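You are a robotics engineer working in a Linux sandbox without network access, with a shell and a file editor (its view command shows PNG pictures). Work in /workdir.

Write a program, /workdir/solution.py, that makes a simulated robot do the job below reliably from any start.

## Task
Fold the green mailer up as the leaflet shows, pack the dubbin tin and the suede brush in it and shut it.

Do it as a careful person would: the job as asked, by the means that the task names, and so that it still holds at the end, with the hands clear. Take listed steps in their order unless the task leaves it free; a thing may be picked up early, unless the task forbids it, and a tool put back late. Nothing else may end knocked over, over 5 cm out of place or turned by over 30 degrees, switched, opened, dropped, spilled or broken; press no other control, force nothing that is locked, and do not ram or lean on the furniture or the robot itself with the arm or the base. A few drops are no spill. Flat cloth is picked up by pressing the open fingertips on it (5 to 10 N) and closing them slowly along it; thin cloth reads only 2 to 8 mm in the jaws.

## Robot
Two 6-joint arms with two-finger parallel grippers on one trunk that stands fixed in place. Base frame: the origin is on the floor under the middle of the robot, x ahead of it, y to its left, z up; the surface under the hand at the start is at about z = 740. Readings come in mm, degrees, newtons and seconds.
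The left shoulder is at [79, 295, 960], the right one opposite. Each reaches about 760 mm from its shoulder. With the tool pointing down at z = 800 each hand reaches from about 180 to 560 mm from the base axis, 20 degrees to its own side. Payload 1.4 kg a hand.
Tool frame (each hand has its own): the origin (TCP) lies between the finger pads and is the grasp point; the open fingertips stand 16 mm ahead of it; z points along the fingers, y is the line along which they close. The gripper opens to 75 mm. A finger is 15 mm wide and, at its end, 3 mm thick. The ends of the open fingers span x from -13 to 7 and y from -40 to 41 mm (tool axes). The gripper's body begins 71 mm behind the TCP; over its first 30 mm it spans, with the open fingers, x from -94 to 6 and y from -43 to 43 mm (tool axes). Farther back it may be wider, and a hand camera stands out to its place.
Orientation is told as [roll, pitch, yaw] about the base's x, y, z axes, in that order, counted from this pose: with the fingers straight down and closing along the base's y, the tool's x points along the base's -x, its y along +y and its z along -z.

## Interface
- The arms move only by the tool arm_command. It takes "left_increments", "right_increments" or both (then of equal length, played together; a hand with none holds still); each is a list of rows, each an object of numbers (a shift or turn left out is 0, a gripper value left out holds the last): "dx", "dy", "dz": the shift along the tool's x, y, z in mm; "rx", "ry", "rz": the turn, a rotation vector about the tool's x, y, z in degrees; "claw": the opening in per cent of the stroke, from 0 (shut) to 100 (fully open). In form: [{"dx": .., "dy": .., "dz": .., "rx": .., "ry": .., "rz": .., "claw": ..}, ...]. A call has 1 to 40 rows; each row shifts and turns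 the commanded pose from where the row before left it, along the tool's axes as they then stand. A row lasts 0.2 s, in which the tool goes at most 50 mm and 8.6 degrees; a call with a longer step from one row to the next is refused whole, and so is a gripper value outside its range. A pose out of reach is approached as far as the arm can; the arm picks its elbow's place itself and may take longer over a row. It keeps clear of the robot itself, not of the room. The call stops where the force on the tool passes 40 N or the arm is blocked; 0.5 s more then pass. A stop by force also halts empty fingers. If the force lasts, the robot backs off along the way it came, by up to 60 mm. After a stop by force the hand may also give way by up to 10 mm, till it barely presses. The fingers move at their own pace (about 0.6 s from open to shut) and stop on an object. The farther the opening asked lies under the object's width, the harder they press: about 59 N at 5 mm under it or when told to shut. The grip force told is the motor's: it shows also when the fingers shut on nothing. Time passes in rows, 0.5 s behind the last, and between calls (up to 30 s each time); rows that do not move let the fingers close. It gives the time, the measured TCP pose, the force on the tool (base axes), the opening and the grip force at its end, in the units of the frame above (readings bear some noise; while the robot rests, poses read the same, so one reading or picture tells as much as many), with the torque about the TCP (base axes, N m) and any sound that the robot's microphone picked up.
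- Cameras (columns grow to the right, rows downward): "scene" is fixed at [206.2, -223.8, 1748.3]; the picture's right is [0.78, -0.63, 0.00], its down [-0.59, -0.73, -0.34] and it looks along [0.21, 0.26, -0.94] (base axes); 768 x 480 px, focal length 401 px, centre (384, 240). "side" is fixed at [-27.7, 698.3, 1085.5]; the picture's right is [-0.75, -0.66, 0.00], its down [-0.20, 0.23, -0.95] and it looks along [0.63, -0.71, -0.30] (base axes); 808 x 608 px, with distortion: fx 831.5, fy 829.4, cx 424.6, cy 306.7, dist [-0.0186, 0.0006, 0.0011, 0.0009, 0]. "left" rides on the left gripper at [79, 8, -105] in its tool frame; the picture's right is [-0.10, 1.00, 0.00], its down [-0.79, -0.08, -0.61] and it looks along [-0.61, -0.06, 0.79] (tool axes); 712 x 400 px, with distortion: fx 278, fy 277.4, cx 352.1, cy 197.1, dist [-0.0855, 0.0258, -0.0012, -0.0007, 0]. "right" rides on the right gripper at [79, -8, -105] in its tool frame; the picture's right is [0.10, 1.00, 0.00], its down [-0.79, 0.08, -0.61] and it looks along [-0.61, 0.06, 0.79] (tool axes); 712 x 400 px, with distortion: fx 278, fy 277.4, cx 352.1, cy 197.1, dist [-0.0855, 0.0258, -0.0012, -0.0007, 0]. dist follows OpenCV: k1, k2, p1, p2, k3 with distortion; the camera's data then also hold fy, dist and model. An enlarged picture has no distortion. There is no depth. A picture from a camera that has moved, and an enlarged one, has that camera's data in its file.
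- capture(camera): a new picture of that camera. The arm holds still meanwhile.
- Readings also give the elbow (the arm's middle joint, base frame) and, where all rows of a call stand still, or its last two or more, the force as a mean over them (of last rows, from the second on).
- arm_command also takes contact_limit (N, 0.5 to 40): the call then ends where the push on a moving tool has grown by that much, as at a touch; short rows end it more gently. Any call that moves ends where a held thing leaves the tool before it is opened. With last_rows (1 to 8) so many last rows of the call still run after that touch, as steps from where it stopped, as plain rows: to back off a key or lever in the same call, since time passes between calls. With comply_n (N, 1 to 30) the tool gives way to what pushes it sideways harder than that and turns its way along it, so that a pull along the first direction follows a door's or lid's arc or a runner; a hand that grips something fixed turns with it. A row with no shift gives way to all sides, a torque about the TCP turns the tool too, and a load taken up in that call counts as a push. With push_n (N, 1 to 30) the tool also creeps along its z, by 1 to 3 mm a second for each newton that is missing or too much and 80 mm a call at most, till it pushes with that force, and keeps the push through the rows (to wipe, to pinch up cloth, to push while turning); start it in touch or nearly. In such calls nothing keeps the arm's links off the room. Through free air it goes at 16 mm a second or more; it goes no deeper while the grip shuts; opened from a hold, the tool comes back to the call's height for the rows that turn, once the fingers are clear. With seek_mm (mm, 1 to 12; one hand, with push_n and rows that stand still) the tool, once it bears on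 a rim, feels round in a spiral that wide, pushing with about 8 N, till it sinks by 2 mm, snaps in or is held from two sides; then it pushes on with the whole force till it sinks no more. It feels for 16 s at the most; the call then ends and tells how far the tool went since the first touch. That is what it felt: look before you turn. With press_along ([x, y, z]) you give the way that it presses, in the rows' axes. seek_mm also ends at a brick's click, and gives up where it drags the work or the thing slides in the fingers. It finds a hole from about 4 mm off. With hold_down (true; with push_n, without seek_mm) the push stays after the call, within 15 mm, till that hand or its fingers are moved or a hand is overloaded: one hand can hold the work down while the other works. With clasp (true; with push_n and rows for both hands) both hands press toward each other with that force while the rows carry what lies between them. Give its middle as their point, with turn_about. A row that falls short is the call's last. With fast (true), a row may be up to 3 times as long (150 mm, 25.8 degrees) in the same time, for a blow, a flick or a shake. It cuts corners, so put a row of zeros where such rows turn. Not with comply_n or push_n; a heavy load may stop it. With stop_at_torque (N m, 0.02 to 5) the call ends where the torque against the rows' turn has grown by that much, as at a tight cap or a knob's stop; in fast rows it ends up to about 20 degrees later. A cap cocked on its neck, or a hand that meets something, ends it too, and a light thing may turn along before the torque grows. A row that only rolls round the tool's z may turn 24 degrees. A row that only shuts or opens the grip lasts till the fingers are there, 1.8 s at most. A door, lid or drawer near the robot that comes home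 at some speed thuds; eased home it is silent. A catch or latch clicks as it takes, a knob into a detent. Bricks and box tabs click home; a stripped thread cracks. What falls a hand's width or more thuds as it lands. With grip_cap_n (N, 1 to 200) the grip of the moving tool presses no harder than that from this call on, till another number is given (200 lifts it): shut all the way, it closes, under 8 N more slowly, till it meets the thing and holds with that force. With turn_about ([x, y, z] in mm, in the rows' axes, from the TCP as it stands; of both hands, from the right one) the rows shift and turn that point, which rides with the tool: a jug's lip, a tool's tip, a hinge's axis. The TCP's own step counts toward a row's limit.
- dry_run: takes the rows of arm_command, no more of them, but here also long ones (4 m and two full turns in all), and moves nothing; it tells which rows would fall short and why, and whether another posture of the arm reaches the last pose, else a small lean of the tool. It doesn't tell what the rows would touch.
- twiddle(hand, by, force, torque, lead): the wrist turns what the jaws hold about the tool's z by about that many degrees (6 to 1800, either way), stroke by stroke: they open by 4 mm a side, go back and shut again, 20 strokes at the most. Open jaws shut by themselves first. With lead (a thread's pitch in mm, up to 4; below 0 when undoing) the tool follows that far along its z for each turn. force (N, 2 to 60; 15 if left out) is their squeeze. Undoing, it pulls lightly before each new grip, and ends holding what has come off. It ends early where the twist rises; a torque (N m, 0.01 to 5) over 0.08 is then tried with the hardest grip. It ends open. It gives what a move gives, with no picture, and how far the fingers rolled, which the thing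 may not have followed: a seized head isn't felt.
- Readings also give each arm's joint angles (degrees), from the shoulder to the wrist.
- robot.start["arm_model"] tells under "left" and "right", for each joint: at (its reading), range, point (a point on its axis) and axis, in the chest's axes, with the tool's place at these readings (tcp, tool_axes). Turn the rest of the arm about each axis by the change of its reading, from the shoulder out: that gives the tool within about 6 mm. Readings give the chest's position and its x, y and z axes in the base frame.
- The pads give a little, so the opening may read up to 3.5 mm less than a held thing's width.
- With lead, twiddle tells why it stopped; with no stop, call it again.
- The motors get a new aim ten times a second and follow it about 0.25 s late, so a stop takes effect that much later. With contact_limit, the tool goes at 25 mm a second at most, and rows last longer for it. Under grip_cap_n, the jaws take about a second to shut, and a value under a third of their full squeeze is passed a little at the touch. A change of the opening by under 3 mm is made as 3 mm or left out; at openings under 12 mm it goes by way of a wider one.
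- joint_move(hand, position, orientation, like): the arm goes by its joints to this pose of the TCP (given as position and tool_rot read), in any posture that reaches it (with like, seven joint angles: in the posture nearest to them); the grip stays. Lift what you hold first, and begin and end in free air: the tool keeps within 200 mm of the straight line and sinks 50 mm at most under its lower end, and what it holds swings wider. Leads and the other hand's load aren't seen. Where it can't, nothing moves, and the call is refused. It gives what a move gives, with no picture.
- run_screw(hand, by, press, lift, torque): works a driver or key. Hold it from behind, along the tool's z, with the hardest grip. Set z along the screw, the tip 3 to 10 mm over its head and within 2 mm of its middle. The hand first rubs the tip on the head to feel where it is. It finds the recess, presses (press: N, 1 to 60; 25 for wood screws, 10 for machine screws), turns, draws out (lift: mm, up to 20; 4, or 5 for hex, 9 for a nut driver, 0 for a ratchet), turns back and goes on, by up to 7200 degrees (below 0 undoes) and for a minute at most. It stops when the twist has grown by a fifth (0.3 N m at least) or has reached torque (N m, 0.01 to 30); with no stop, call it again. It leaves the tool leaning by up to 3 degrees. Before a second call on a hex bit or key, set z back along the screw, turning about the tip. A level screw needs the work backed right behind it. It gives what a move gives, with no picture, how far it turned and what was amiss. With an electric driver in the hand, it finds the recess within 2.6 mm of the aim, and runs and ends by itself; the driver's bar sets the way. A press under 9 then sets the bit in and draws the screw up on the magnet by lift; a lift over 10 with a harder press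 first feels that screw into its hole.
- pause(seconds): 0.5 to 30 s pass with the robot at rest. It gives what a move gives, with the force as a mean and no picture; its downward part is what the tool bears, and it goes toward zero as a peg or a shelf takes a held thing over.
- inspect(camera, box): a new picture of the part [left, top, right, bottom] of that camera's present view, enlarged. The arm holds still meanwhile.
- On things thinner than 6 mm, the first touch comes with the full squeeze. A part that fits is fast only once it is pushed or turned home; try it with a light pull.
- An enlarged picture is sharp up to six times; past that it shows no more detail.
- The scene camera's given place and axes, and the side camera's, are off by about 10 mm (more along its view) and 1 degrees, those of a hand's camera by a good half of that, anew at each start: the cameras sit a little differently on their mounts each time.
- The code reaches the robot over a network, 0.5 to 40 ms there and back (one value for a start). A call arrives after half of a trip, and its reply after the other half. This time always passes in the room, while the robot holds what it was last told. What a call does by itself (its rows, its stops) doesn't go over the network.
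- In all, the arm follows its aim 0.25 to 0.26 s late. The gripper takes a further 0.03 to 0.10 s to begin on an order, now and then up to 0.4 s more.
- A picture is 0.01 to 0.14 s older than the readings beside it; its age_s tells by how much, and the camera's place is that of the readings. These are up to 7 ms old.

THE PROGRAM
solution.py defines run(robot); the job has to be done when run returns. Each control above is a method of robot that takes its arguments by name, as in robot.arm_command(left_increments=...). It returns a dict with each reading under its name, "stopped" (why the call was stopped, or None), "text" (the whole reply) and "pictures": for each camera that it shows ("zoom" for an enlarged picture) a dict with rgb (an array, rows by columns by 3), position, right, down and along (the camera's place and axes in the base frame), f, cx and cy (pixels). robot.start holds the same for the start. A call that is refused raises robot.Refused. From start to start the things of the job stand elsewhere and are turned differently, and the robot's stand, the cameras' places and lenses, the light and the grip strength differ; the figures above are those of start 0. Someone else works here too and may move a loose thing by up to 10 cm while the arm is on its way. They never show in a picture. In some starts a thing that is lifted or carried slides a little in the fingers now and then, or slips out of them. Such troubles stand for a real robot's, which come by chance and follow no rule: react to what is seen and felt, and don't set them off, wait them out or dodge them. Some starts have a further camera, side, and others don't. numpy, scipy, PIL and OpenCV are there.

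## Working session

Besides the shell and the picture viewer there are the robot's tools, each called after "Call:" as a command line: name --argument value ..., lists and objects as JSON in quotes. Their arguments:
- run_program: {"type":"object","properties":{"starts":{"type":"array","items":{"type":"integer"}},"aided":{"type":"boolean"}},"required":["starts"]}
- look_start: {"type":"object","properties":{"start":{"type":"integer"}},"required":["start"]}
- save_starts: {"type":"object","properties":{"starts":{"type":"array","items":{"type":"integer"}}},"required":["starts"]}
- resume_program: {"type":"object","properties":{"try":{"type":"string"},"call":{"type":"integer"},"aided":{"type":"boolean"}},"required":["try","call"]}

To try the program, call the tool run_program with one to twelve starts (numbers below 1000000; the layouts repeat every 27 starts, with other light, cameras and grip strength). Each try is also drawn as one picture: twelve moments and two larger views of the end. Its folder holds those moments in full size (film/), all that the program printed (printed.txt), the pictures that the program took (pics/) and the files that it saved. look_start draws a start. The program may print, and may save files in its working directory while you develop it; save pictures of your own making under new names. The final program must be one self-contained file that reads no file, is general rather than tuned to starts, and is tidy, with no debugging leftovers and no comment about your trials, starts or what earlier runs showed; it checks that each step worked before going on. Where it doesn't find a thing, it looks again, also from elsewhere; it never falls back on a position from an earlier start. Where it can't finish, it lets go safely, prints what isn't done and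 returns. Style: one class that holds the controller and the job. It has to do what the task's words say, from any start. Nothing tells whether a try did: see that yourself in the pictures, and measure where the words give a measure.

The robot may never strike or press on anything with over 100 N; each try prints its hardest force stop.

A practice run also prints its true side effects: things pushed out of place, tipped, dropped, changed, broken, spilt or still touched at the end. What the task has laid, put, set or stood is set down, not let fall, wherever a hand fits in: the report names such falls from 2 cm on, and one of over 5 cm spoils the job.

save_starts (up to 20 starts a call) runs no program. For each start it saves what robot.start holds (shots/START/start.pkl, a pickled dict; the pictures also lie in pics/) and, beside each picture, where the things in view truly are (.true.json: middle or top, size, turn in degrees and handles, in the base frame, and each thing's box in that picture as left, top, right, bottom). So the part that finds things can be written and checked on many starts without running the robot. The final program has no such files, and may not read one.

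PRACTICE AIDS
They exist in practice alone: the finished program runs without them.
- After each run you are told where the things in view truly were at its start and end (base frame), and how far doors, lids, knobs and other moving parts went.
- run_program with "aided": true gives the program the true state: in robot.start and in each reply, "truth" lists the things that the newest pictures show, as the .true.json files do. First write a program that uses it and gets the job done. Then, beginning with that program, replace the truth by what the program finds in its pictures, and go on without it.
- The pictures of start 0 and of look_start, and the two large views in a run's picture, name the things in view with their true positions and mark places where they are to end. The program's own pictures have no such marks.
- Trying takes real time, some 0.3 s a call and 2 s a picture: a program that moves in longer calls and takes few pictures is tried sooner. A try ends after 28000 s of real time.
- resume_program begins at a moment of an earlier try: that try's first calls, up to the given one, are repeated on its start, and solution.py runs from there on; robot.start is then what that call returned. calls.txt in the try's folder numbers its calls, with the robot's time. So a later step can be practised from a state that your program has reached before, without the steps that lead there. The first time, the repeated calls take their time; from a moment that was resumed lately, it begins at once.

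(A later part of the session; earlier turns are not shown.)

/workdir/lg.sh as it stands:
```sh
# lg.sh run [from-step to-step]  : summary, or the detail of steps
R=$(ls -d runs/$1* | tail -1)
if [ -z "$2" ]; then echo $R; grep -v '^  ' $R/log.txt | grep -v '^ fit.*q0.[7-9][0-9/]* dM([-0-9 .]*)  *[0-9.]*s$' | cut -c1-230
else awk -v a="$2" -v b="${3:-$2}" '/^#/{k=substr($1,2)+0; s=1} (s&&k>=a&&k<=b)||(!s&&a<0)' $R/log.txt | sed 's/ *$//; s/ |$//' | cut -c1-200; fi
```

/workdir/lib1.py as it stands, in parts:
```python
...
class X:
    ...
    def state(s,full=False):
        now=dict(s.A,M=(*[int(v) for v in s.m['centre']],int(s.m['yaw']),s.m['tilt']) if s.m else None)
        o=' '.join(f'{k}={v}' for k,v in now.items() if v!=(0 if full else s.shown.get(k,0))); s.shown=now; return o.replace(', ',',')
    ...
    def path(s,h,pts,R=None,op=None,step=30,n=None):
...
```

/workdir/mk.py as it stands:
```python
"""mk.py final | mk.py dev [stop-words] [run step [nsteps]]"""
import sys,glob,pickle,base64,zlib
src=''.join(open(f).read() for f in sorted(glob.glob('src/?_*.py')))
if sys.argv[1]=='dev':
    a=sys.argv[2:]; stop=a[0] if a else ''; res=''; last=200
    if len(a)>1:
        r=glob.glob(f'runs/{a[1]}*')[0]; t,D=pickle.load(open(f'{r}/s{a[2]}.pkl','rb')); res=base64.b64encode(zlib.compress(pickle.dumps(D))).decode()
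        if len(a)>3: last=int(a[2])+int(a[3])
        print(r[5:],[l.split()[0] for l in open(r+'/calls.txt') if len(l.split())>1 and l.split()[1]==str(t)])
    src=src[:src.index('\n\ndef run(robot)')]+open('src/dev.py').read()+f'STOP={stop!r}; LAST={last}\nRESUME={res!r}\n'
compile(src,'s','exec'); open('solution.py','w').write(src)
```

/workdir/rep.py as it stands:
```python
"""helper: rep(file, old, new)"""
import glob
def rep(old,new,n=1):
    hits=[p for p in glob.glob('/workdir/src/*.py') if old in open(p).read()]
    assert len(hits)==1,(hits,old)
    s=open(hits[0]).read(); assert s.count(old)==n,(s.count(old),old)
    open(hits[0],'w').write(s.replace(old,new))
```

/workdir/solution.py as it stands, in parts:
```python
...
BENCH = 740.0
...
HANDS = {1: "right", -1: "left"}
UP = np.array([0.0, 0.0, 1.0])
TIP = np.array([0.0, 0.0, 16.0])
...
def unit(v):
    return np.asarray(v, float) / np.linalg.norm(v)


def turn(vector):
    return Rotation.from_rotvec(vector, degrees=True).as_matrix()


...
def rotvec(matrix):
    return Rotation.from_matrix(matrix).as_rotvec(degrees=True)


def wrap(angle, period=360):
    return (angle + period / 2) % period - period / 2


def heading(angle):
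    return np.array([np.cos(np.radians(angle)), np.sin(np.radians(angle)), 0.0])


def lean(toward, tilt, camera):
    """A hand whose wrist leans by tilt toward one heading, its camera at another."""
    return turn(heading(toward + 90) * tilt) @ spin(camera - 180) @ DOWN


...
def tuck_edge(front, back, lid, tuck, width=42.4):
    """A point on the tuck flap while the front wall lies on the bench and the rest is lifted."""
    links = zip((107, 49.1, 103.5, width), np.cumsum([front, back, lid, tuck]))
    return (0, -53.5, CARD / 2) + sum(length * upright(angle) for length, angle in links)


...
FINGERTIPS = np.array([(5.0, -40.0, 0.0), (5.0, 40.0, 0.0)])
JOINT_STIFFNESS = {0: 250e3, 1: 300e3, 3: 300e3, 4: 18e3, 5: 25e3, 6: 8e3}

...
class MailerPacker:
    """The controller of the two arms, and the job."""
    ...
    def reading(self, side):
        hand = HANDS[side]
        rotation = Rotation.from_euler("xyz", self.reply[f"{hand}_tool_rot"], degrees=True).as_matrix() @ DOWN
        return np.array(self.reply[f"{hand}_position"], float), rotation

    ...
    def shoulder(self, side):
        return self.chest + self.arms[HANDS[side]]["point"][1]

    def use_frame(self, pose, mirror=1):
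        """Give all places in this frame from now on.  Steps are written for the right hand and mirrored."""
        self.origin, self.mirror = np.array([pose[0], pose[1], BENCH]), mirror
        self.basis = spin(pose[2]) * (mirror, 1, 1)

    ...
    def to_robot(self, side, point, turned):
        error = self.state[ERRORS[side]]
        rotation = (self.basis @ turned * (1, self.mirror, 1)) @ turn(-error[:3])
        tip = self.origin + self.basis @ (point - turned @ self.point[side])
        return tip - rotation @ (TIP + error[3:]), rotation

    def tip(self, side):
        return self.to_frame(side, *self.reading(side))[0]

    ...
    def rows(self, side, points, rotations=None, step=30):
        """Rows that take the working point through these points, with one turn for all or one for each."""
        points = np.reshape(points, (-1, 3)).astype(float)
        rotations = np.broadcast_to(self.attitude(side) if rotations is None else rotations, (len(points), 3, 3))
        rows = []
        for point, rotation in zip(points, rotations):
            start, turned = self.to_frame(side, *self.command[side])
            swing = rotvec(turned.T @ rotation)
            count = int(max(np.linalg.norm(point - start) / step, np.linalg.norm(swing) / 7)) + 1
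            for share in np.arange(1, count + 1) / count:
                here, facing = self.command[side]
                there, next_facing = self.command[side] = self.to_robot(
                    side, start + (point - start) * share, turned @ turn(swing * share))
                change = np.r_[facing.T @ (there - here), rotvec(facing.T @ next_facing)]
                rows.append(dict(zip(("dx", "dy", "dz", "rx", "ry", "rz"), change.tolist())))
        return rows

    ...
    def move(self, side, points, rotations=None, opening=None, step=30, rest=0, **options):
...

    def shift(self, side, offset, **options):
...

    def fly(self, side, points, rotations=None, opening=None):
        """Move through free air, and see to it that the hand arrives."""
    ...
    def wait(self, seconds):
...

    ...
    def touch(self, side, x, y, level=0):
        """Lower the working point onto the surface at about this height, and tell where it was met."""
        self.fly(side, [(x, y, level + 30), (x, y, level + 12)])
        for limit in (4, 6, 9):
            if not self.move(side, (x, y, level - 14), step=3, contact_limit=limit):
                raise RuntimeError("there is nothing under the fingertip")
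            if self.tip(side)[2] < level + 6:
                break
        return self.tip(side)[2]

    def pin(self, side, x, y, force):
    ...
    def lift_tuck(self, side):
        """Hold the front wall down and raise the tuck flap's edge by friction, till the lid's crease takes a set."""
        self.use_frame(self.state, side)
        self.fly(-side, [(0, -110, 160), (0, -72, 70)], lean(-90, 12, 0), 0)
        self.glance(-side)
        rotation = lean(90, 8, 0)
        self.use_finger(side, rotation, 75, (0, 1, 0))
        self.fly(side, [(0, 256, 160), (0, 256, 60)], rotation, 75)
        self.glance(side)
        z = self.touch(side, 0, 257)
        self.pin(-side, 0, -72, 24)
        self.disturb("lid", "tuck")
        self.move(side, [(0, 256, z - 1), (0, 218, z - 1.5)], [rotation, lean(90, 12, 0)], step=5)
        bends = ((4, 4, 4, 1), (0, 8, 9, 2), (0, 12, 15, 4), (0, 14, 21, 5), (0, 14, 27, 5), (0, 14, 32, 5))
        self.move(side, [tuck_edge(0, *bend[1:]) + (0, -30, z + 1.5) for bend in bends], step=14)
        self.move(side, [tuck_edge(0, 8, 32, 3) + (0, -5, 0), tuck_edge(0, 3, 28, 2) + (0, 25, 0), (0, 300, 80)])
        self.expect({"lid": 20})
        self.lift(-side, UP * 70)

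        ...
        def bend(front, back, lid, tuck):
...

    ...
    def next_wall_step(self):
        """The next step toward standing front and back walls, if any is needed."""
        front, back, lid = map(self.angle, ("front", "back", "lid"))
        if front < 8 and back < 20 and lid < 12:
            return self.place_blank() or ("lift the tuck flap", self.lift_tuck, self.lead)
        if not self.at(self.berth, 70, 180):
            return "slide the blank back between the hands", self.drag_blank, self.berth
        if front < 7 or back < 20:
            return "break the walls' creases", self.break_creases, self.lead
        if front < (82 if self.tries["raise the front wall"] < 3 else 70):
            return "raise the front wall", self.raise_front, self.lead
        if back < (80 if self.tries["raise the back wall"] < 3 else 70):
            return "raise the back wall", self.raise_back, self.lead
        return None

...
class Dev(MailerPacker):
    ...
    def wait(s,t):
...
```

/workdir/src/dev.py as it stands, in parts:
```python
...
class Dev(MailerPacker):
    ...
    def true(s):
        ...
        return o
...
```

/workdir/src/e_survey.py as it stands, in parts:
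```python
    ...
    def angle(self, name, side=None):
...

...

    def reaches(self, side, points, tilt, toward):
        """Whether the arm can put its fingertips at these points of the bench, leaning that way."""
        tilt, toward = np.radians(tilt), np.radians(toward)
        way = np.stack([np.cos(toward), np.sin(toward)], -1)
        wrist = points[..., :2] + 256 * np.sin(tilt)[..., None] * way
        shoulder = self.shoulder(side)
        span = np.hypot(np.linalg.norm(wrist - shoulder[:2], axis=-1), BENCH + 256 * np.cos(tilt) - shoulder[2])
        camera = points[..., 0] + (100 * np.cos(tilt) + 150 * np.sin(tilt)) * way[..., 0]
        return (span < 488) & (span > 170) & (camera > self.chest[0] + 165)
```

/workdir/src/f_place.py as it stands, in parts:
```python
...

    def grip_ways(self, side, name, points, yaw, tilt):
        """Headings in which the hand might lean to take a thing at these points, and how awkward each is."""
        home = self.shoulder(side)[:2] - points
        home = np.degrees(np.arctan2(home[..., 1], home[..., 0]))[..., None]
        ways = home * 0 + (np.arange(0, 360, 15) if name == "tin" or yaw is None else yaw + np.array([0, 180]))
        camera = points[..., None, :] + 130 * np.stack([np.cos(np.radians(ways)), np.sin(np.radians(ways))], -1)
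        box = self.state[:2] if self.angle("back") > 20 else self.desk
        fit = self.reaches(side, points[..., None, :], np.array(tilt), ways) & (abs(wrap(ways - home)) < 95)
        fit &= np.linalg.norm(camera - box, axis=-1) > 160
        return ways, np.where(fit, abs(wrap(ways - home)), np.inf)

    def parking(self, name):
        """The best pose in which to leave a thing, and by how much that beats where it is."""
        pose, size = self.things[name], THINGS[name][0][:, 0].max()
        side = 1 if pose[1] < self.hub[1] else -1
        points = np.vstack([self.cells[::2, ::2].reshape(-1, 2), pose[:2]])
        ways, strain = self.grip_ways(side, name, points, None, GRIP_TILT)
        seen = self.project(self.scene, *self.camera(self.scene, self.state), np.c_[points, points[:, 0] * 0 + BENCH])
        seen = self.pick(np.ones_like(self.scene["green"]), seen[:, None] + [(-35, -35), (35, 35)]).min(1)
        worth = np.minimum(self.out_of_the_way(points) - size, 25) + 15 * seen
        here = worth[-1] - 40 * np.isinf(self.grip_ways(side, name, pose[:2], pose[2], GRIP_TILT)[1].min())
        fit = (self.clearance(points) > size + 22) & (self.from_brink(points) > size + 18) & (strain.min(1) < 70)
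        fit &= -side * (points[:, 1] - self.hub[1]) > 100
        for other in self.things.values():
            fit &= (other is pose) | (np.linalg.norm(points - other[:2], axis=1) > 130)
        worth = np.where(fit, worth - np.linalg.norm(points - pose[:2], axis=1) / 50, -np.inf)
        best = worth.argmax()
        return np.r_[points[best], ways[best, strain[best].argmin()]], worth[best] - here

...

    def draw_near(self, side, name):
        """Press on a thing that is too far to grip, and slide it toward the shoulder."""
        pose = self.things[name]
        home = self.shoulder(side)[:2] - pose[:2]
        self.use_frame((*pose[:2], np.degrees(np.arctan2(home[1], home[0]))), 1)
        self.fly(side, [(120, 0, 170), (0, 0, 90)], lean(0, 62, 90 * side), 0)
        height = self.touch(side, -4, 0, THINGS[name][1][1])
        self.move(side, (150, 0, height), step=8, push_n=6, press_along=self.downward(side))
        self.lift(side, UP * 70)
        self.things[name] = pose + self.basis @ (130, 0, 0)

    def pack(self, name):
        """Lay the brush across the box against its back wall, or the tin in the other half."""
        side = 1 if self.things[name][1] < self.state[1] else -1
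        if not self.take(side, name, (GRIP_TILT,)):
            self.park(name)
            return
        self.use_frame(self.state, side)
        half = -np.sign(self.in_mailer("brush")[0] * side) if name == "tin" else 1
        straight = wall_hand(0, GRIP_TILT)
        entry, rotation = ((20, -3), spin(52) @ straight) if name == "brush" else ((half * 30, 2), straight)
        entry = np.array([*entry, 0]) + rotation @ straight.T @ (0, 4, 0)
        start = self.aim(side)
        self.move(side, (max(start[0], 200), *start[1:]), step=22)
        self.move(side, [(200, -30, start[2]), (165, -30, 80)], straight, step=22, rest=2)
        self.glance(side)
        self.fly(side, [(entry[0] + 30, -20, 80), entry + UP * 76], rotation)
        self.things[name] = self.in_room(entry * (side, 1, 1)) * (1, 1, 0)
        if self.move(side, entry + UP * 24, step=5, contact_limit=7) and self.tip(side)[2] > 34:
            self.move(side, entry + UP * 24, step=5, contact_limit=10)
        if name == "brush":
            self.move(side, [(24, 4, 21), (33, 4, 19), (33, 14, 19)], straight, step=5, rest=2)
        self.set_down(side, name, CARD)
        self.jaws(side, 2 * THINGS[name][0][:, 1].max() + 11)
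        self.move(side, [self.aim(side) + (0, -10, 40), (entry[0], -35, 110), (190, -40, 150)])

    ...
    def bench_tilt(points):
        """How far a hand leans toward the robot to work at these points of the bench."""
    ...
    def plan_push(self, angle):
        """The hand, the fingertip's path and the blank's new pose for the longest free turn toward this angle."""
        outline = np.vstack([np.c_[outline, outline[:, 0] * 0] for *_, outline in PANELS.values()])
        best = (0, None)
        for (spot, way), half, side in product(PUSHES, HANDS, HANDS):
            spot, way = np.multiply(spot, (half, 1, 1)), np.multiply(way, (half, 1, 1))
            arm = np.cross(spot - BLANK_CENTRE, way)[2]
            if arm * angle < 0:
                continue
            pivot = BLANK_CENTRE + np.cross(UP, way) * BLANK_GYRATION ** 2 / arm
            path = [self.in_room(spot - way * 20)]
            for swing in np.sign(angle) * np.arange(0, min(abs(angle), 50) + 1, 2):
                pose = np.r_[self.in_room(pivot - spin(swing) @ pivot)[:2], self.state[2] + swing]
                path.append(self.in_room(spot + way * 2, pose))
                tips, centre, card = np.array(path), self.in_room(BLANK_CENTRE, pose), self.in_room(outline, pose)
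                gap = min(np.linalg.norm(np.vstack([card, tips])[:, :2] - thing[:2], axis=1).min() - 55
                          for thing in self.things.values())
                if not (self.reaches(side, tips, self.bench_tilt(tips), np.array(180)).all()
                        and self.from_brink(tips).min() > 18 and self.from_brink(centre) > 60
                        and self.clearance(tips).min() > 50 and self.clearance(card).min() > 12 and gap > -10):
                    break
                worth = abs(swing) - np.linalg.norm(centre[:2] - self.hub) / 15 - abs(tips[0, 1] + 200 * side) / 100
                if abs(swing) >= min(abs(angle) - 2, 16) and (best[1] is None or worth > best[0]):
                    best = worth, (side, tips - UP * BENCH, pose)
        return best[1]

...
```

```bash
cd /workdir && sh lg.sh 069 0 7
```

```text
#0 t24.0 [M=440,87,-177] -> set the brush aside
  [30] r draw_near.fly (2 1 91) e(-2 -1 -1) F(2 -1 1) o0
  [32] r draw_near.touc (-2 0 35) e(-2 0 1) F(1 2 2) o0
  [34] r draw_near.touc (-10 0 24) e(6 0 -14) F(2 0 6) o0
!! set the brush aside: there is nothing under the fingertip
  [36] r retire (522 -178 133) e(-5 -2 4) F(1 -1 -1) o0
  [40] r retire (307 -404 214) e(3 4 1) F(-2 1 -1) o0
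 fit6 scene q0.84/400 dM(-1 1 0.5)   0.4s
  find brush scene c1.59 [ 572. -163.   88.] true [572.0, -164.0, 752.0] -92.0 0
#1 t40.5 [M=440,87,-177] -> set the brush aside
  [46] r draw_near.fly (5 -3 92) e(-5 3 -2) F(2 1 2) o0
  [48] r draw_near.fly (5 -3 92) e(-5 3 -2) F(2 0 1) o0
  [49] r draw_near.fly (-1 1 89) e(1 -1 1) F(1 0 2) o0
  [50] r draw_near.touc (-8 3 33) e(4 -3 3) F(1 0 1) o0
  [52] r draw_near.touc (-9 3 34) e(5 -3 2) F(1 -1 1) o0
  [53] r draw_near.touc (-4 1 32) e(0 -1 4) F(-1 0 -2) o0
  [54] r draw_near.touc (-6 0 39) e(2 0 -3) F(-2 0 -2) o0
  [57] r draw_near.touc (-8 -1 26) e(0 0 0) F(-2 0 -2) o0 |  stopped in row 9 (right hand): the force
  [60] r draw_near (113 -2 1) e(0 0 0) F(-1 -1 0) o0 |    SHORT row 16 (row 16: joint 4 at its end (1 is at the shoulder); short by 2.0 mm and 0.0 degrees
!! set the brush aside: the right hand fell short
  [61] r retire (464 -194 1) e(0 0 0) F(1 0 0) o0 |    SHORT row 1 (row 1: joint 4 at its end (1 is at the shoulder); short by 30.0 mm and 0.0 degrees)
  [65] r retire (317 -406 214) e(-7 6 1) F(-2 0 -1) o0
 fit7 scene q0.84/400 dM(-1 1 0.5)  OFF F:-3/0 0.5s
  find brush scene c1.25 [ 536. -171.  101.] true [539.0, -169.0, 757.0] -84.0 70
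#2 t65.9 [M=440,87,-177] -> set the brush aside
  [70] r take.fly (-24 -42 171) e(0 0 0) F(1 0 1) o75 |    SHORT row 14 (row 14: joint 4 at its end (1 is at the shoulder); short by 9.0 mm and 3.0 degrees
!! set the brush aside: the right hand fell short
  [73] r retire (314 -400 214) e(-4 0 1) F(2 -1 1) o75
 fit8 scene q0.84/404 dM(-1 1 0.5)  OFF F:-4/0 0.4s
  find brush scene c1.25 [ 536. -170.  101.] true [539.0, -169.0, 757.0] -84.0 70
#3 t74.1 [M=440,87,-177] -> slide the blank between the hands
  [79] l fly (440 67 75) e(0 1 -5) F(0 0 2) o0
  [80] l fly (440 67 75) e(0 1 -5) F(0 0 0) o0
  [81] l fly (440 68 69) e(1 0 1) F(0 1 2) o0
  fit9 left q0.88/104 dM(-1 1 0.2) [-0.8 -1.9  2.8 -1.1  2.2  1.3]  0.1s
  [84] l touch.fly (440 68 13) e(1 1 2) F(-1 1 0) o0
  [86] l touch (440 68 4) e(0 0 0) F(1 0 5) o0 |  stopped in row 6 (left hand): the force
  [87] l  (440 69 2) e(0 -1 2) F(-5 2 9) o0
  [90] l  (427 13 3) e(-13 -9 0) F(0 5 8) o0 | M=432,49,-173
  [91] l lift (417 4 62) e(-3 0 11) F(0 1 -1) o0 | M=431,49,-173
  [93] l retire (388 -1 221) e(-4 4 -2) F(1 1 0) o0
  [96] l retire (307 402 223) e(3 -2 -8) F(-1 0 -2) o0
 fit10 scene q0.83/350 dM(-0 2 -0.1)   0.4s
#4 t96.6 [M=431,49,-173] -> lift the tuck flap
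  [100] l fly (2 -70 70) e(-2 -2 0) F(0 0 1) o0
  fit11 left q0.82/137 dM(-1 1 0.2) [-1.1 -1.5  2.7 -1.2  1.8  0.2]  0.2s
  [105] r fly (2 258 61) e(-2 -2 -1) F(1 1 1) o75
  fit12 right q0.80/129 dM(-1 2 -0.0) [-0.3 -0.1 -3.1  0.5  2.   1.2]  0.2s
  [107] r touch.fly (2 258 13) e(-2 -1 -1) F(0 0 0) o75
  [109] r touch (1 258 0) e(0 0 0) F(2 0 2) o75 |  stopped in row 8 (right hand): the force
  [111] l pin.touch.fly (2 -74 16) e(-2 2 -1) F(0 0 1) o0
  [113] l pin.touch (2 -73 3) e(0 0 0) F(0 0 3) o0 |  stopped in row 8 (left hand): the force
  [115] l pin (5 -74 -2) e(-6 -10 -11) F(-2 -4 26) o0
  [117] r  (-2 242 0) e(2 -24 -2) F(0 7 1) o75
  [120] r  (-3 188 121) e(3 -18 1) F(2 4 2) o75 | B=8 lid=42 tk=5
  [122] r  (1 301 79) e(-1 -1 1) F(0 0 -1) o75 | B=-1 lid=13 tk=1
  [124] l lift (-2 -83 50) e(2 0 7) F(0 0 -1) o0 | M=432,50,-173
  [124] r retire (468 -218 142) e(-5 0 4) F(1 0 -1) o75
  [126] r retire (308 -403 218) e(2 3 -3) F(2 -1 1) o75
  [129] l retire (426 148 218) e(-4 5 1) F(0 1 0) o0
  [131] l retire (305 400 223) e(5 0 -8) F(2 2 1) o0
 fit13 scene q0.83/395 dM(-1 3 -0.2)   0.9s
#5 t131.9 [lid=13 M=432,50,-173] -> lift the tuck flap
  [136] l fly (1 -76 73) e(-1 4 -3) F(0 0 1) o0
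  [138] l fly (1 -76 73) e(-1 4 -3) F(0 0 1) o0
  [139] l fly (1 -72 69) e(-1 0 1) F(2 -2 0) o0
  fit14 left q0.78/122 dM(-1 2 -0.2) [-0.9 -1.4  2.8 -1.9  3.   0.6]  0.2s
  [143] r fly (1 256 60) e(-1 0 0) F(0 0 1) o75
  fit15 right q0.78/106 dM(-1 3 -0.3) [-0.2 -0.4 -3.1  0.2  1.9  1.5]  0.2s
  [146] r touch.fly (-1 257 12) e(1 0 0) F(1 -1 1) o75
  [148] r touch (0 258 0) e(0 0 0) F(3 0 0) o75 | M=432,50,-173,t7 stopped in row 8 (right hand): the force
  [149] l pin.touch.fly (3 -73 17) e(-3 1 -2) F(0 0 1) o0 | lid=11 M=432,50,-173,t4
  [150] l pin.touch.fly (4 -73 17) e(-4 1 -2) F(0 1 1) o0
  [152] l pin.touch.fly (-2 -71 15) e(2 -1 0) F(2 0 0) o0 | lid=10
  [154] l pin.touch (-1 -71 2) e(0 0 0) F(2 -1 1) o0 | F=1 B=-2 lid=7 M=432,51,-173,t1 stopped in row 7 (left hand): the force
  [156] l pin (2 -73 -2) e(-2 -11 -12) F(-1 -4 25) o0
  [158] r  (-1 238 -1) e(1 -20 -1) F(2 9 4) o75 | lid=8 tk=6
  [161] r  (-2 179 120) e(2 -9 2) F(1 2 0) o75 | F=5 B=10 lid=39 tk=3 lo=1 ro=1 M=432,51,-173,t5
  [163] r  (3 299 78) e(-3 1 2) F(-5 0 -1) o75 | F=0 B=-1 lid=14 tk=1 M=432,50,-173
  [165] l lift (-2 -82 48) e(1 -2 8) F(0 0 -1) o0 | M=432,52,-174
  [166] r retire (467 -216 143) e(-5 -1 3) F(0 0 0) o75
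  [168] r retire (309 -403 220) e(1 3 -5) F(3 -1 1) o75
  [170] l retire (426 151 219) e(-5 4 1) F(0 0 0) o0
  [172] l retire (304 403 223) e(6 -3 -8) F(2 1 1) o0
 fit16 scene q0.82/398 dM(-0 2 0.5)   0.9s
#6 t173.3 [lid=14 M=432,52,-174] -> break the walls' creases
  [177] l fly (0 -75 71) e(0 3 -1) F(3 -1 0) o0
  fit17 left q0.78/119 dM(-0 2 0.5) [-0.9 -1.4  2.9 -1.6  2.8  0.9]  0.2s
  [180] l pin.touch.fly (-1 -73 16) e(1 1 -1) F(0 0 2) o0
  [182] l pin.touch (0 -74 2) e(0 0 0) F(-3 1 3) o0 |  stopped in row 8 (left hand): the force
  [184] l pin (3 -75 -2) e(-3 -9 -11) F(-2 -4 27) o0
  [188] r fly (49 281 68) e(0 1 1) F(1 -1 1) o50
  fit18 right q0.78/117 dM(-1 2 0.4) [-0.7 -0.5 -2.7  0.3  1.7  1.9]  0.2s
  [190] r  (22 225 38) e(-2 1 -1) F(1 0 1) o50
  [196] r grip (20 225 40) e(0 1 -3) F(3 0 2) o2 | B=0 tk=14 M=433,51,-173
  [201] r follow (18 43 259) e(2 -4 -1) F(4 3 -1) o2 | F=51 B=10 lid=27 tk=-11 lo=3 ro=3 M=431,71,-173,t51
  wait 3 | tk=-10
  [207] r follow (19 174 157) e(1 -3 2) F(2 3 3) o2 | F=19 B=4 lid=26 tk=0 lo=4 M=432,54,-173,t19
  [209] l lift (3 -95 40) e(-3 -5 6) F(0 -1 -1) o0 | F=21 B=3 lid=23 tk=2 lo=1 ro=1 M=432,58,-173,t21
  [211] r follow (23 214 56) e(-3 1 0) F(1 -1 1) o2 | B=0 lid=22 tk=6 M=428,59,-173
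  [213] l fly (-2 -1 61) e(2 6 -1) F(2 -1 1) o0 | lbe=1 M=430,59,-173
  [214] l fly (-2 -1 61) e(2 6 -1) F(1 0 1) o0
  [215] l fly (-1 5 61) e(1 0 -1) F(0 0 1) o0
  [216] l pin.touch.fly (1 5 18) e(-1 0 -3) F(0 0 1) o0 | B=1
  [219] l pin.touch (1 5 2) e(0 0 0) F(-3 -1 3) o0 |  stopped in row 8 (left hand): the force
  [221] l pin (2 4 -2) e(4 -19 -17) F(-3 -5 22) o0
  [226] r follow (22 -1 167) e(-2 -7 -5) F(4 4 4) o2 | B=77 lid=43 tk=-22
  [228] r follow (19 129 156) e(1 0 3) F(-3 -2 -2) o2 | B=38 lid=32 tk=1 M=430,58,-173
  [229] r jaws (20 130 157) e(0 -1 2) F(-3 -1 0) o50 | B=35 lid=28 tk=-5
  [230] r  (39 144 210) e(6 4 0) F(0 -1 -1) o50 | B=34
  [232] l lift (6 -40 52) e(0 -5 9) F(0 1 -1) o0 | B=33 lid=27 M=428,64,-173
  [234] r retire (314 -397 214) e(-4 -3 1) F(-2 1 -2) o50
  [237] l retire (423 135 217) e(-6 0 1) F(0 -1 0) o0
  [239] l retire (305 400 220) e(5 0 -5) F(2 1 0) o0
 fit19 scene q0.77/308 dM(-1 2 0.2)  OFF lid:31/27 1.3s
#7 t239.7 [F=21 B=33 lid=27 tk=-5 M=428,64,-173] -> raise the front wall
  [244] l fly (26 -122 68) e(-1 2 2) F(1 0 1) o0
  fit20 left q0.72/105 dM(-0 1 0.3) [-0.9 -1.   3.3  0.1  4.5  0.5]  0.2s
  [247] l touch.fly (25 -116 10) e(0 -1 2) F(2 0 2) o0
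  [249] l touch (26 -116 0) e(0 0 0) F(-1 -1 1) o0 |  stopped in row 7 (left hand): the force
  [252] r fly (3 104 229) e(0 0 0) F(3 1 -1) o0 |    SHORT row 11 (row 11: joint 4 at its end (1 is at the shoulder); short by 13.0 mm and 1.0 degree
!! raise the front wall: the right hand fell short
  [255] r retire (304 -389 215) e(6 -11 0) F(2 -2 1) o0
  [258] l retire (381 283 213) e(-6 0 2) F(0 -1 -1) o0
  [260] l retire (306 397 219) e(4 3 -4) F(2 1 1) o0
 fit21 scene q0.77/315 dM(-1 2 0.2)  OFF lid:31/27 0.4s
```

View /workdir/runs/069_start1/film.png

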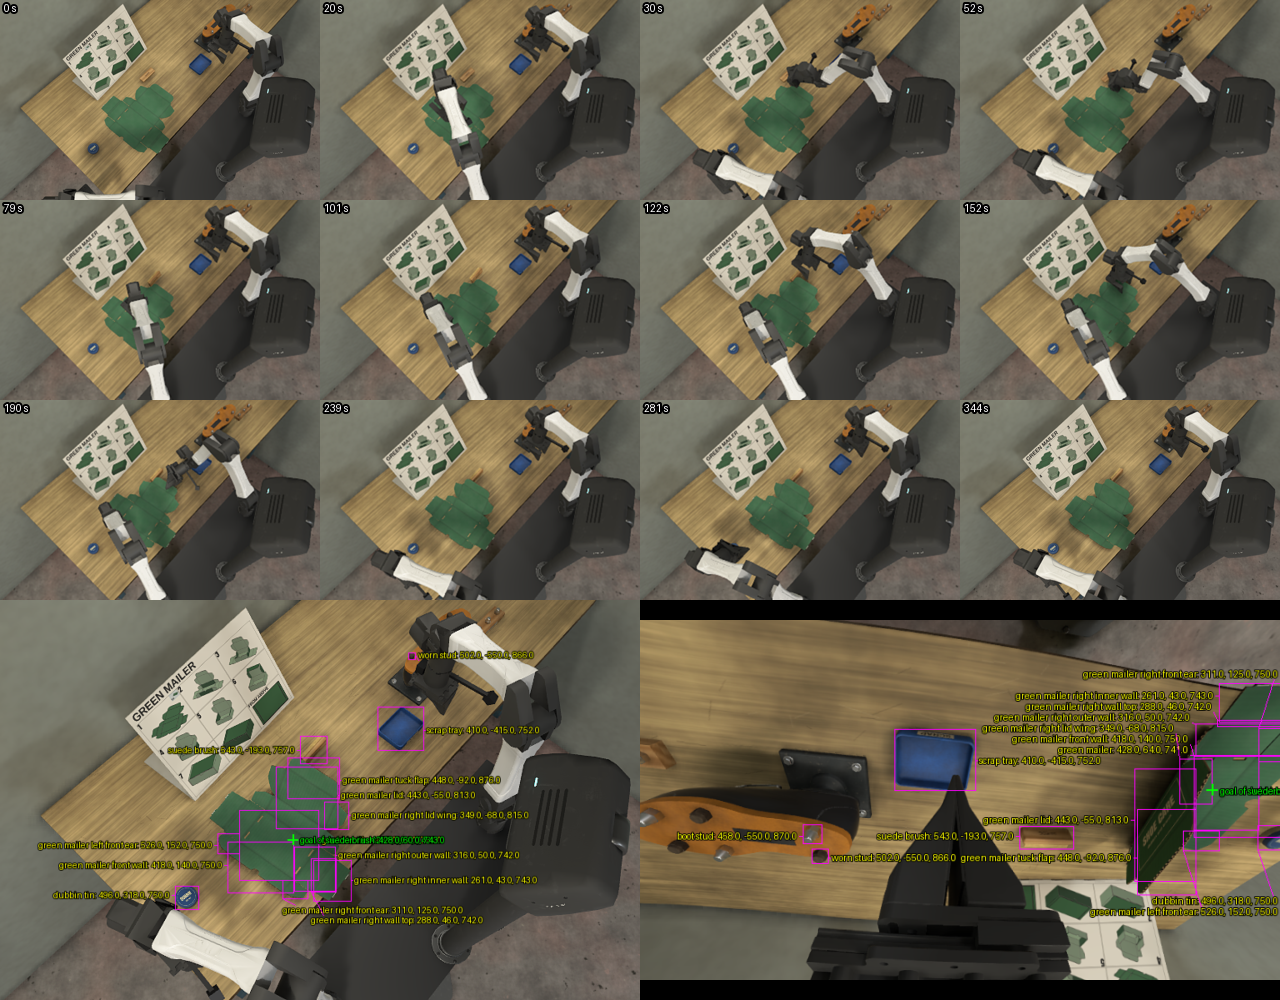

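```bash
cd /workdir && python3 - <<'E'
import pickle,json,glob,numpy as np
np.set_printoptions(precision=2,suppress=True,linewidth=200)
S=pickle.load(open('shots/1/start.pkl','rb'))
a=S['arm_model']['right']
for k,v in a.items(): print(k,v)
for n in range(27):
    T=json.load(open(glob.glob(f'shots/{n}/pics/*scene.true.json')[0]))
    T=T if isinstance(T,list) else T.get('things',T)
    d={t['name']:t for t in T}
    o=''
    for k in ('green mailer','dubbin tin','suede brush'):
        t=d.get(k); o+=' %s %s'%(k.split()[1],t and ('(%d,%d,%d)'%(*t['centre'][:2],t['yaw'])))
    print(n,o)
E
cat model.py | head -70
```

```text
at [-24.92, 6.21, 0.0, 104.49, 69.78, 90.43, -24.35]
range [[-148.0, 173.0], [-88.0, 118.0], [0.0, 0.0], [2.0, 175.0], [-88.0, 88.0], [2.0, 178.0], [-118.0, 118.0]]
point [[60.0, -300.0, -40.9], [78.1, -308.4, 0.0], [78.1, -308.4, 0.0], [104.1, -320.4, 262.5], [331.1, -426.0, 232.0], [366.4, -442.4, 157.7], [330.2, -425.9, 122.7]]
axis [[0.0, 0.0, 1.0], [0.4214, 0.9069, 0.0], [0.0, 0.0, 0.0], [0.4214, 0.9069, 0.0], [0.4214, 0.9069, 0.0], [-0.9068, 0.4214, 0.0083], [-0.0107, -0.0034, -0.9999]]
slides [False, False, False, False, False, False, False]
tcp [284.8, -425.9, -7.8]
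tool_axes [[-0.9999, 0.0101, 0.0107], [0.01, 0.9999, -0.0035], [-0.0107, -0.0034, -0.9999]]
0  mailer (410,142,-117) tin (665,304,159) brush (561,-125,64)
1  mailer (440,87,-177) tin (496,318,-97) brush (582,-161,-90)
2  mailer (326,71,-83) tin (312,375,137) brush (415,-179,-58)
3  mailer (409,-19,-72) tin (561,219,-41) brush (511,-292,37)
4  mailer (490,136,170) tin (405,355,-71) brush (610,-246,65)
5  mailer (386,-54,-80) tin (326,242,-58) brush (597,-214,134)
6  mailer (378,-49,-82) tin (581,160,137) brush (308,-274,98)
7  mailer (534,79,55) tin (557,266,29) brush (499,-259,17)
8  mailer (512,58,162) tin (473,245,-123) brush (463,-315,24)
9  mailer (351,6,-82) tin (469,288,106) brush (564,-205,164)
10  mailer (419,41,-50) tin (478,305,-70) brush (341,-263,-125)
11  mailer (534,54,115) tin (502,359,91) brush (398,-181,-105)
12  mailer (414,-31,-26) tin (442,298,-42) brush (374,-230,81)
13  mailer (435,10,-22) tin (471,350,112) brush (552,-140,55)
14  mailer (458,-176,146) tin (502,88,-32) brush (588,-410,-96)
15  mailer (433,-43,-120) tin (546,235,-28) brush (588,-262,76)
16  mailer (426,-37,-123) tin (502,208,141) brush (398,-275,-14)
17  mailer (461,112,-84) tin (424,363,48) brush (735,-163,153)
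18  mailer (408,117,176) tin (359,303,141) brush (345,-264,162)
19  mailer (471,-83,-62) tin (547,172,180) brush (557,-362,46)
20  mailer (483,79,-71) tin (496,295,-64) brush (718,-239,-62)
21  mailer (450,-53,-130) tin (385,248,51) brush (494,-333,-58)
22  mailer (520,-183,61) tin (460,161,-26) brush (380,-391,-115)
23  mailer (437,53,-113) tin (413,266,80) brush (481,-257,-98)
24  mailer (382,-163,-75) tin (288,195,-170) brush (364,-394,-99)
25  mailer (389,-166,-31) tin (628,278,-144) brush (340,-330,-101)
26  mailer (428,93,-41) tin (424,408,121) brush (330,-187,165)
"""offline kinematics, geometry and viewer"""
import numpy as np, pickle, cv2
from scipy.spatial import ConvexHull
from lib0 import *
def mir(p): return [(-x,y) for x,y in p][::-1]
def flip(p): return [(x,-y) for x,y in p][::-1]
EAR=[(84.8,56.5),(129.6,56.5),(133.4,60.5),(133.4,83.4),(108.7,97.7),(84.8,99)]
WING=[(76.8,105.3),(84,106.6),(89,109.5),(97,116.2),(106,128.5),(116.6,148.3),(116.6,185.1),(76.8,199.5)]
def rect(x0,x1,y0,y1): return [(x0,y0),(x1,y0),(x1,y1),(x0,y1)]
TK=[(72.3,206.1),(72.3,228),(70.7,235),(66.2,242),(59,247),(51,248.5)]
P={'base':(None,None,None,rect(-88.2,88.2,-53.5,53.5)),
 'F':('base',(0,-53.5),(-1,0),rect(-84.8,84.8,-101,-53.5)),
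 'B':('base',(0,53.5),(1,0),rect(-84.8,84.8,53.5,102.6)),
 'lid':('B',(0,102.6),(1,0),rect(-76.8,76.8,102.6,206.1)),
 'tuck':('lid',(0,206.1),(1,0),TK+mir(TK))}
for s,l,m in((1,'r',lambda p:p),(-1,'l',mir)):
    L=l.upper(); ax=(0,-s)
    P[l+'fe']=('F',(s*84.8,0),ax,m(flip(EAR))); P[l+'be']=('B',(s*84.8,0),ax,m(EAR))
    P[L+'O']=('base',(s*88.2,0),ax,m(rect(88.2,137.3,-54,54)))
    P[L+'T']=(L+'O',(s*137.3,0),ax,m(rect(137.3,144,-50.2,50.2)))
    P[L+'I']=(L+'T',(s*144,0),ax,m([(144,-49.7),(189.8,-47),(189.8,47),(144,49.7)]))
    P[l+'w']=('lid',(s*76.8,0),ax,m(WING))
def fk_panels(A):
    T={'base':(np.eye(3),np.zeros(3))}
    for k,(par,pv,ax,poly) in P.items():
        if par is None: continue
        R=Rot.from_rotvec(np.array([*ax,0.])*A.get(k,0),degrees=True).as_matrix(); c=np.array([*pv,1.5])
        Rp,tp=T[par]; T[k]=(Rp@R,Rp@(c-R@c)+tp)
    return T
def onpanel(A,k,x,y,z=1.5):
    R,t=fk_panels(A)[k]; return R@np.array([x,y,z],float)+t
def mailer_parts(A,Mc,MR):
    out={}
    for k,(R,t) in fk_panels(A).items():
        v=np.array([(x,y,z) for x,y in P[k][3] for z in(0,3)],float)
        out[k]=(v@R.T+t)@MR.T+Mc
    return out
def box(x0,x1,y0,y1,z0,z1): return np.array([(x,y,z) for x in(x0,x1) for y in(y0,y1) for z in(z0,z1)],float)
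def cyl(a,b,r,n=10):
    a=np.array(a,float);b=np.array(b,float);F=frame(b-a,[.31,.52,.8]);t=np.arange(n)*2*np.pi/n
    c=r*(np.cos(t)[:,None]*F[:,0]+np.sin(t)[:,None]*F[:,1]); return np.vstack([a+c,b+c])
# finger cross-sections: z, xmin, xmax, thickness
FS=[(16,-7,5,2.6),(-8,-29,6,7),(-34,-54,6,17),(-50,-92,6,23),(-60,-94,6,23)]
def gripper_parts(op,hand):
    o={}
    for s in(1,-1):
        for i in range(len(FS)-1):
            o[f'f{"+" if s>0 else "-"}{i}']=np.array([(x,s*(op/2+y),z) for z,x0,x1,t in FS[i:i+2] for x in(x0,x1) for y in(0,t)],float)
    o['body']=box(-94,6,-41,41,-86,-60)
    o['motor']=cyl((-44,0,-86),(-44,0,-200),30); o['plug']=box(-94,-72,-20,20,-112,-86)
    cy=8 if hand=='left' else -8
    Rc=np.array([[-.1,1,0],[-.79,-.08,-.61],[-.61,-.06,.79]])
    o['cam']=box(-13,13,-13,13,-26,0)@Rc+[79,cy,-105]
    o['stalk']=cyl((-20,0,-122),(82,cy,-116),6,4)
    return o
AM=pickle.load(open('/workdir/shots/0/start.pkl','rb'))['arm_model']
def fk(hand,q):
    m=AM[hand]; R=np.eye(3); t=np.array([0,0,960.]); Ts=[]
    for i in range(7):
        if i!=2:
            r=Rot.from_rotvec(unit(m['axis'][i])*(q[i]-m['at'][i]),degrees=True).as_matrix(); c=np.array(m['point'][i])
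            t=R@(c-r@c)+t; R=R@r
        Ts.append((R,t))
    return R@m['tcp']+t,R@np.array(m['tool_axes']).T,Ts
J=[0,1,3,4,5,6]
def ik(hand,p,Rt,q0=None):
    m=AM[hand]; q=np.array(m['at'] if q0 is None else q0,float); lo,hi=np.array(m['range']).T; lo[3]=20
    for it in range(150):
        pp,R,Ts=fk(hand,q)
        e=np.r_[p-pp,150*Rot.from_matrix(Rt@R.T).as_rotvec()]
```

```bash
cd /workdir && python3 - <<'E'
from rep import rep
rep('''        return self.chest + self.arms[HANDS[side]]["point"][1]
''','''        return self.chest + np.multiply(self.arms[HANDS[side]]["point"][0], (1, 1, 0))

    def overreach(self, side, tips, rotations):
        """By how much the wrist would lie beyond the arm's reach, for these poses of the fingertips in the room."""
        fingers = rotations[..., 2]
        knuckle = tips - rotations @ KNUCKLE - self.shoulder(side)
        radius = np.linalg.norm(knuckle[..., :2], axis=-1)
        pitch = np.arctan2(fingers[..., 2], (fingers[..., :2] * knuckle[..., :2]).sum(-1) / radius)
        return np.hypot(radius - SHOULDER - WRIST * np.cos(pitch), knuckle[..., 2] - WRIST * np.sin(pitch)) - REACH

    def within_reach(self, side, point, rotation):
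        """The hand's turn, leaned toward the shoulder as far as it takes to reach the point."""
        home = self.basis.T @ (self.shoulder(side) - self.origin) - point
        nudge = turn(unit(np.cross(home, rotation[:, 2])))
        for _ in range(35):
            position, facing = self.to_robot(side, point, rotation)
            if self.overreach(side, position + facing @ TIP, facing) < 0:
                break
            rotation = nudge @ rotation
        return rotation
''')
rep('''swing = rotvec(turned.T @ rotation)
            count''','''swing = rotvec(turned.T @ self.within_reach(side, point, rotation))
            count''')
rep('''JOINT_STIFFNESS = {''','''# The arm: from the last joints' crossing to the fingertips, the links before it, and the elbow's span.
KNUCKLE, WRIST, SHOULDER, REACH = np.array([45.0, 0.0, 181.0]), 74.0, 20.0, 499.0
JOINT_STIFFNESS = {''')
rep('''            if not self.move(side, (x, y, level - 14), step=3, contact_limit=limit):
                raise RuntimeError("there is nothing under the fingertip")
            if self.tip(side)[2] < level + 6:
                break
        return self.tip(side)[2]
''','''            stopped = self.move(side, (x, y, level - 14), step=3, contact_limit=limit)
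            if not stopped or self.tip(side)[2] < level + 6:
                break
        self.command[side] = self.reading(side)
        if not level - 9 < self.tip(side)[2] < level + 12:
            raise RuntimeError("the fingertip does not meet the surface where it should")
        return self.tip(side)[2]
''')
old=open('src/e_survey.py').read(); old=old[old.index('    def reaches('):]
rep(old,'''    def can_work(self, side, points, rotations, stretch=0):
        """Whether the hand can be at these points of the bench without its camera meeting the trunk."""
        tips = np.concatenate([points[..., :2], points[..., :1] * 0 + BENCH + 10], -1)
        camera = tips + rotations @ (100, 0, -150)
        return (self.overreach(side, tips, rotations) < stretch) & (camera[..., 0] > self.chest[0] + 165)
''')
old=open('src/f_place.py').read(); old=old[old.index('    def grip_ways('):old.index('    def parking(')]
rep(old,'''    def grip_ways(self, side, name, points, yaw, tilt):
        """Headings in which the hand might lean to take a thing at these points, and how awkward each is."""
        ways = np.arange(0, 360, 15) if name == "tin" or yaw is None else yaw + np.array([0, 180])
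        rotations, points = np.array([lean(way, tilt, way) for way in ways]), points[..., None, :]
        home = self.shoulder(side)[:2] - points
        twist = abs(wrap(ways - np.degrees(np.arctan2(home[..., 1], home[..., 0]))))
        box = self.state[:2] if self.angle("back") > 20 else self.desk
        fit = np.linalg.norm(points + (rotations @ (80, 0, -120))[:, :2] - box, axis=-1) > 160
        fit &= (twist < 95) & self.can_work(side, points, rotations, 0 if yaw is None else 40)
        return ways, np.where(fit, twist + 45 * ~self.can_work(side, points, rotations), np.inf)

''')
rep("return np.r_[points[best], ways[best, strain[best].argmin()]], worth[best] - here","return np.r_[points[best], ways[strain[best].argmin()]], worth[best] - here")
rep('''                if not (self.reaches(side, tips, self.bench_tilt(tips), np.array(180)).all()
''','''                if not (all(self.can_work(side, tip, lean(180, self.bench_tilt(tip), 180), 20) for tip in tips[[0, -1]])
''')
old=open('src/f_place.py').read(); old=old[old.index('    def draw_near('):old.index('    def pack(')]
rep(old,'''    def draw_near(self, side, name):
        """Hook the shut fingers behind a thing that is too far to grip, and pull it toward the shoulder."""
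        pose = self.things[name]
        home = self.shoulder(side)[:2] - pose[:2]
        way = np.degrees(np.arctan2(home[1], home[0]))
        self.use_frame((*pose[:2], way))
        skew, depth = (wrap(pose[2] + 90 - way, 180), 17) if name == "brush" else (0, 27)
        if abs(skew) > 62:
            skew, depth = wrap(skew + 90, 180), 47
        hook = UP * 9 - heading(skew) * depth - (26, 0, 0)
        rotation = self.within_reach(side, hook, lean(0, 25, 90 * side))
        self.fly(side, [hook + (120, 0, 140), hook + UP * 45], rotation, 0)
        pull = 130 * heading(skew * 0.6)
        self.move(side, [hook, hook + pull], rotation, step=7, rest=2)
        self.shift(side, UP * 70)
        self.things[name] = pose + self.basis @ pull * 0.8

''')
rep('''        bends = ((4, 4, 4, 1), (0, 8, 9, 2), (0, 12, 15, 4), (0, 14, 21, 5), (0, 14, 27, 5), (0, 14, 32, 5))
        self.move(side, [tuck_edge(0, *bend[1:]) + (0, -30, z + 1.5) for bend in bends], step=14)
''','''        bends = ((4, 4, 1), (8, 9, 2), (12, 15, 4), (14, 21, 5), (14, 27, 5), (14, 32, 5))
        self.move(side, [tuck_edge(0, *bend) + (0, -30, z + 1.5) for bend in bends], step=14)
        self.wait(5)
''')
rep("if front < 8 and back < 20 and lid < 12:","if front < 8 and back < 20 and lid < 10:")
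E
python3 - <<'E'
import sys; sys.path.insert(0,'/workdir')
import os; os.chdir('/workdir'); os.system('python3 mk.py final')
import solution as S, numpy as np, pickle, model
class R: start=pickle.load(open('shots/0/start.pkl','rb'))
m=S.MailerPacker(R)
rng=np.random.default_rng(0)
for i in range(8):
    q=np.array([rng.uniform(-30,50),rng.uniform(20,90),0,20,rng.uniform(-60,60),rng.uniform(40,140),rng.uniform(-90,90)])
    p,Rt,_=model.fk('right',q); print(round(float(m.overreach(1,p+Rt@S.TIP,Rt)),1),end=' ')
E
python3 mk.py dev 'ears'
```

```text
17.2 17.4 17.8 17.9 18.1 17.5 17.0 17.8 
```

```bash
cd /workdir && python3 mk.py final && cat >> solution.py <<'E'
def run(robot):
    m=MailerPacker(robot); f=open('log.txt','w')
    def rep(t):
        p,R=m.reading(1); print(t,p.round(),np.round(m.overreach(1,p+R@TIP,R)+REACH),m.reply['right_joint angles'],[m.reply[k] for k in m.reply if 'reach' in k],file=f)
    m.within_reach=lambda s,p,r:r
    for pts,rot in (([(400,-200,200),(600,-100,200)],lean(0,0,180)),([(400,-200,200),(480,-200,250),(480,-200,400)],lean(0,0,180)),([(500,-200,150),(520,-200,60),(300,-200,60)],lean(195,62,285)),([(500,-200,150),(300,-200,150)],lean(195,40,195))):
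        try:
            m.move(1,pts[0],rot,step=30); m.move(1,pts[1:],rot,step=6)
        except RuntimeError: pass
        m.wait(.5) if 0 else 0; rep('')
        m.command[1]=m.reading(1)
E
```

```text
(no output)
```

Call:
run_program --starts '[1]' --aided true

```text
start 1: the program ran to its end; ended at 32 s after 9 calls; force stops 0; side effects: none; picture: runs/070_start1/film.png
truly, at the start (base frame, mm): green mailer middle [440.0, 87.0, 741.0], turned -177.0 degrees; dubbin tin middle [496.0, 318.0, 750.0], turned -97.0 degrees; green mailer inside top [440.0, 83.0, 743.0], turned -177.0 degrees; suede brush middle [582.0, -161.0, 752.0], turned -90.0 degrees; boot stud middle [458.0, -550.0, 870.0], turned -90.0 degrees; scrap tray middle [410.0, -415.0, 752.0], turned -90.0 degrees; worn stud middle [502.0, -550.0, 866.0], turned -90.0 degrees; green mailer tuck flap middle [453.0, -140.0, 741.0], turned to -0.0 degrees (shut 90.0, open 0.0); green mailer right lid wing middle [355.0, -74.0, 741.0], turned to 0.0 degrees (shut 90.0, open 0.0); green mailer right front ear middle [328.0, 157.0, 741.0], turned to -0.0 degrees (shut 90.0, open 0.0); green mailer lid middle [449.0, -67.0, 741.0], turned to -0.0 degrees (shut 90.0, open 0.0)
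truly, at the end (base frame, mm): green mailer middle [440.0, 87.0, 741.0], turned -177.0 degrees; dubbin tin middle [496.0, 318.0, 750.0], turned -97.0 degrees; green mailer inside top [440.0, 83.0, 743.0], turned -177.0 degrees; suede brush middle [582.0, -161.0, 752.0], turned -90.0 degrees; green mailer right lid wing middle [355.0, -74.0, 741.0], turned to 0.0 degrees (shut 90.0, open 0.0); green mailer tuck flap middle [453.0, -140.0, 741.0], turned to -0.0 degrees (shut 90.0, open 0.0); green mailer lid middle [449.0, -67.0, 741.0], turned to -0.0 degrees (shut 90.0, open 0.0); green mailer right back ear middle [337.0, 4.0, 741.0], turned to 0.0 degrees (shut 90.0, open 0.0); scrap tray middle [410.0, -415.0, 752.0], turned -90.0 degrees; green mailer back wall middle [445.0, 9.0, 741.0], turned to -0.0 degrees (shut 90.0, open 0.0); green mailer right inner wall middle [272.0, 77.0, 741.0], turned to 0.0 degrees (shut 90.0, open 0.0); green mailer right wall top middle [300.0, 79.0, 741.0], turned to 0.0 degrees (shut 90.0, open 0.0); green mailer right outer wall middle [327.0, 80.0, 741.0], turned to -0.0 degrees (shut 90.0, open 0.0); green mailer left lid wing middle [544.0, -63.0, 741.0], turned to 0.0 degrees (shut 90.0, open 0.0); green mailer left back ear middle [553.0, 16.0, 741.0], turned to 0.0 degrees (shut 90.0, open 0.0); boot stud middle [458.0, -550.0, 870.0], turned -90.0 degrees
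truly, parts that move: green mailer tuck flap turns from 90 (shut) to 0 (open) degrees: -0 at the start, -0 to -0 on the way, -0 at the end; green mailer right lid wing turns from 90 (shut) to 0 (open) degrees: 0 at the start, 0 to 0 on the way, 0 at the end; green mailer right front ear turns from 90 (shut) to 0 (open) degrees: -0 at the start, -0 to -0 on the way, -0 at the end; green mailer lid turns from 90 (shut) to 0 (open) degrees: -0 at the start, -0 to -0 on the way, -0 at the end; green mailer left lid wing turns from 90 (shut) to 0 (open) degrees: 0 at the start, 0 to 0 on the way, 0 at the end; green mailer back wall turns from 90 (shut) to 0 (open) degrees: -0 at the start, -0 to -0 on the way, -0 at the end; green mailer right back ear turns from 90 (shut) to 0 (open) degrees: 0 at the start, 0 to 0 on the way, 0 at the end; green mailer left back ear turns from 90 (shut) to 0 (open) degrees: 0 at the start, 0 to 0 on the way, 0 at the end
```

```bash
cd /workdir && cat runs/070*/log.txt
```

```text
 [ 456. -173.  957.] 496.0 [16.0, 45.5, 0.0, 46.2, 87.7, 89.7, 15.5] ['row 11 (row 11: joint 4 at its end (1 is at the shoulder); short by 6.0 mm and 0.0 degrees)']
 [ 436. -198.  978.] 485.0 [13.5, 38.1, 0.0, 54.2, 87.2, 89.8, 14.4] ['row 8 (row 8: joint 4 at its end (1 is at the shoulder); short by 4.0 mm and 0.0 degrees)']
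 [ 360. -207.  808.] 100.0 [33.0, 36.5, 0.0, 171.8, -87.4, 105.1, -82.1] ['row 1 (row 1: joint 4 at its end (1 is at the shoulder); short by 8.0 mm and 0.0 degrees)']
 [ 292. -202.  906.] 190.0 [25.7, -30.6, 0.0, 150.8, 19.0, 96.5, 8.3] []
```

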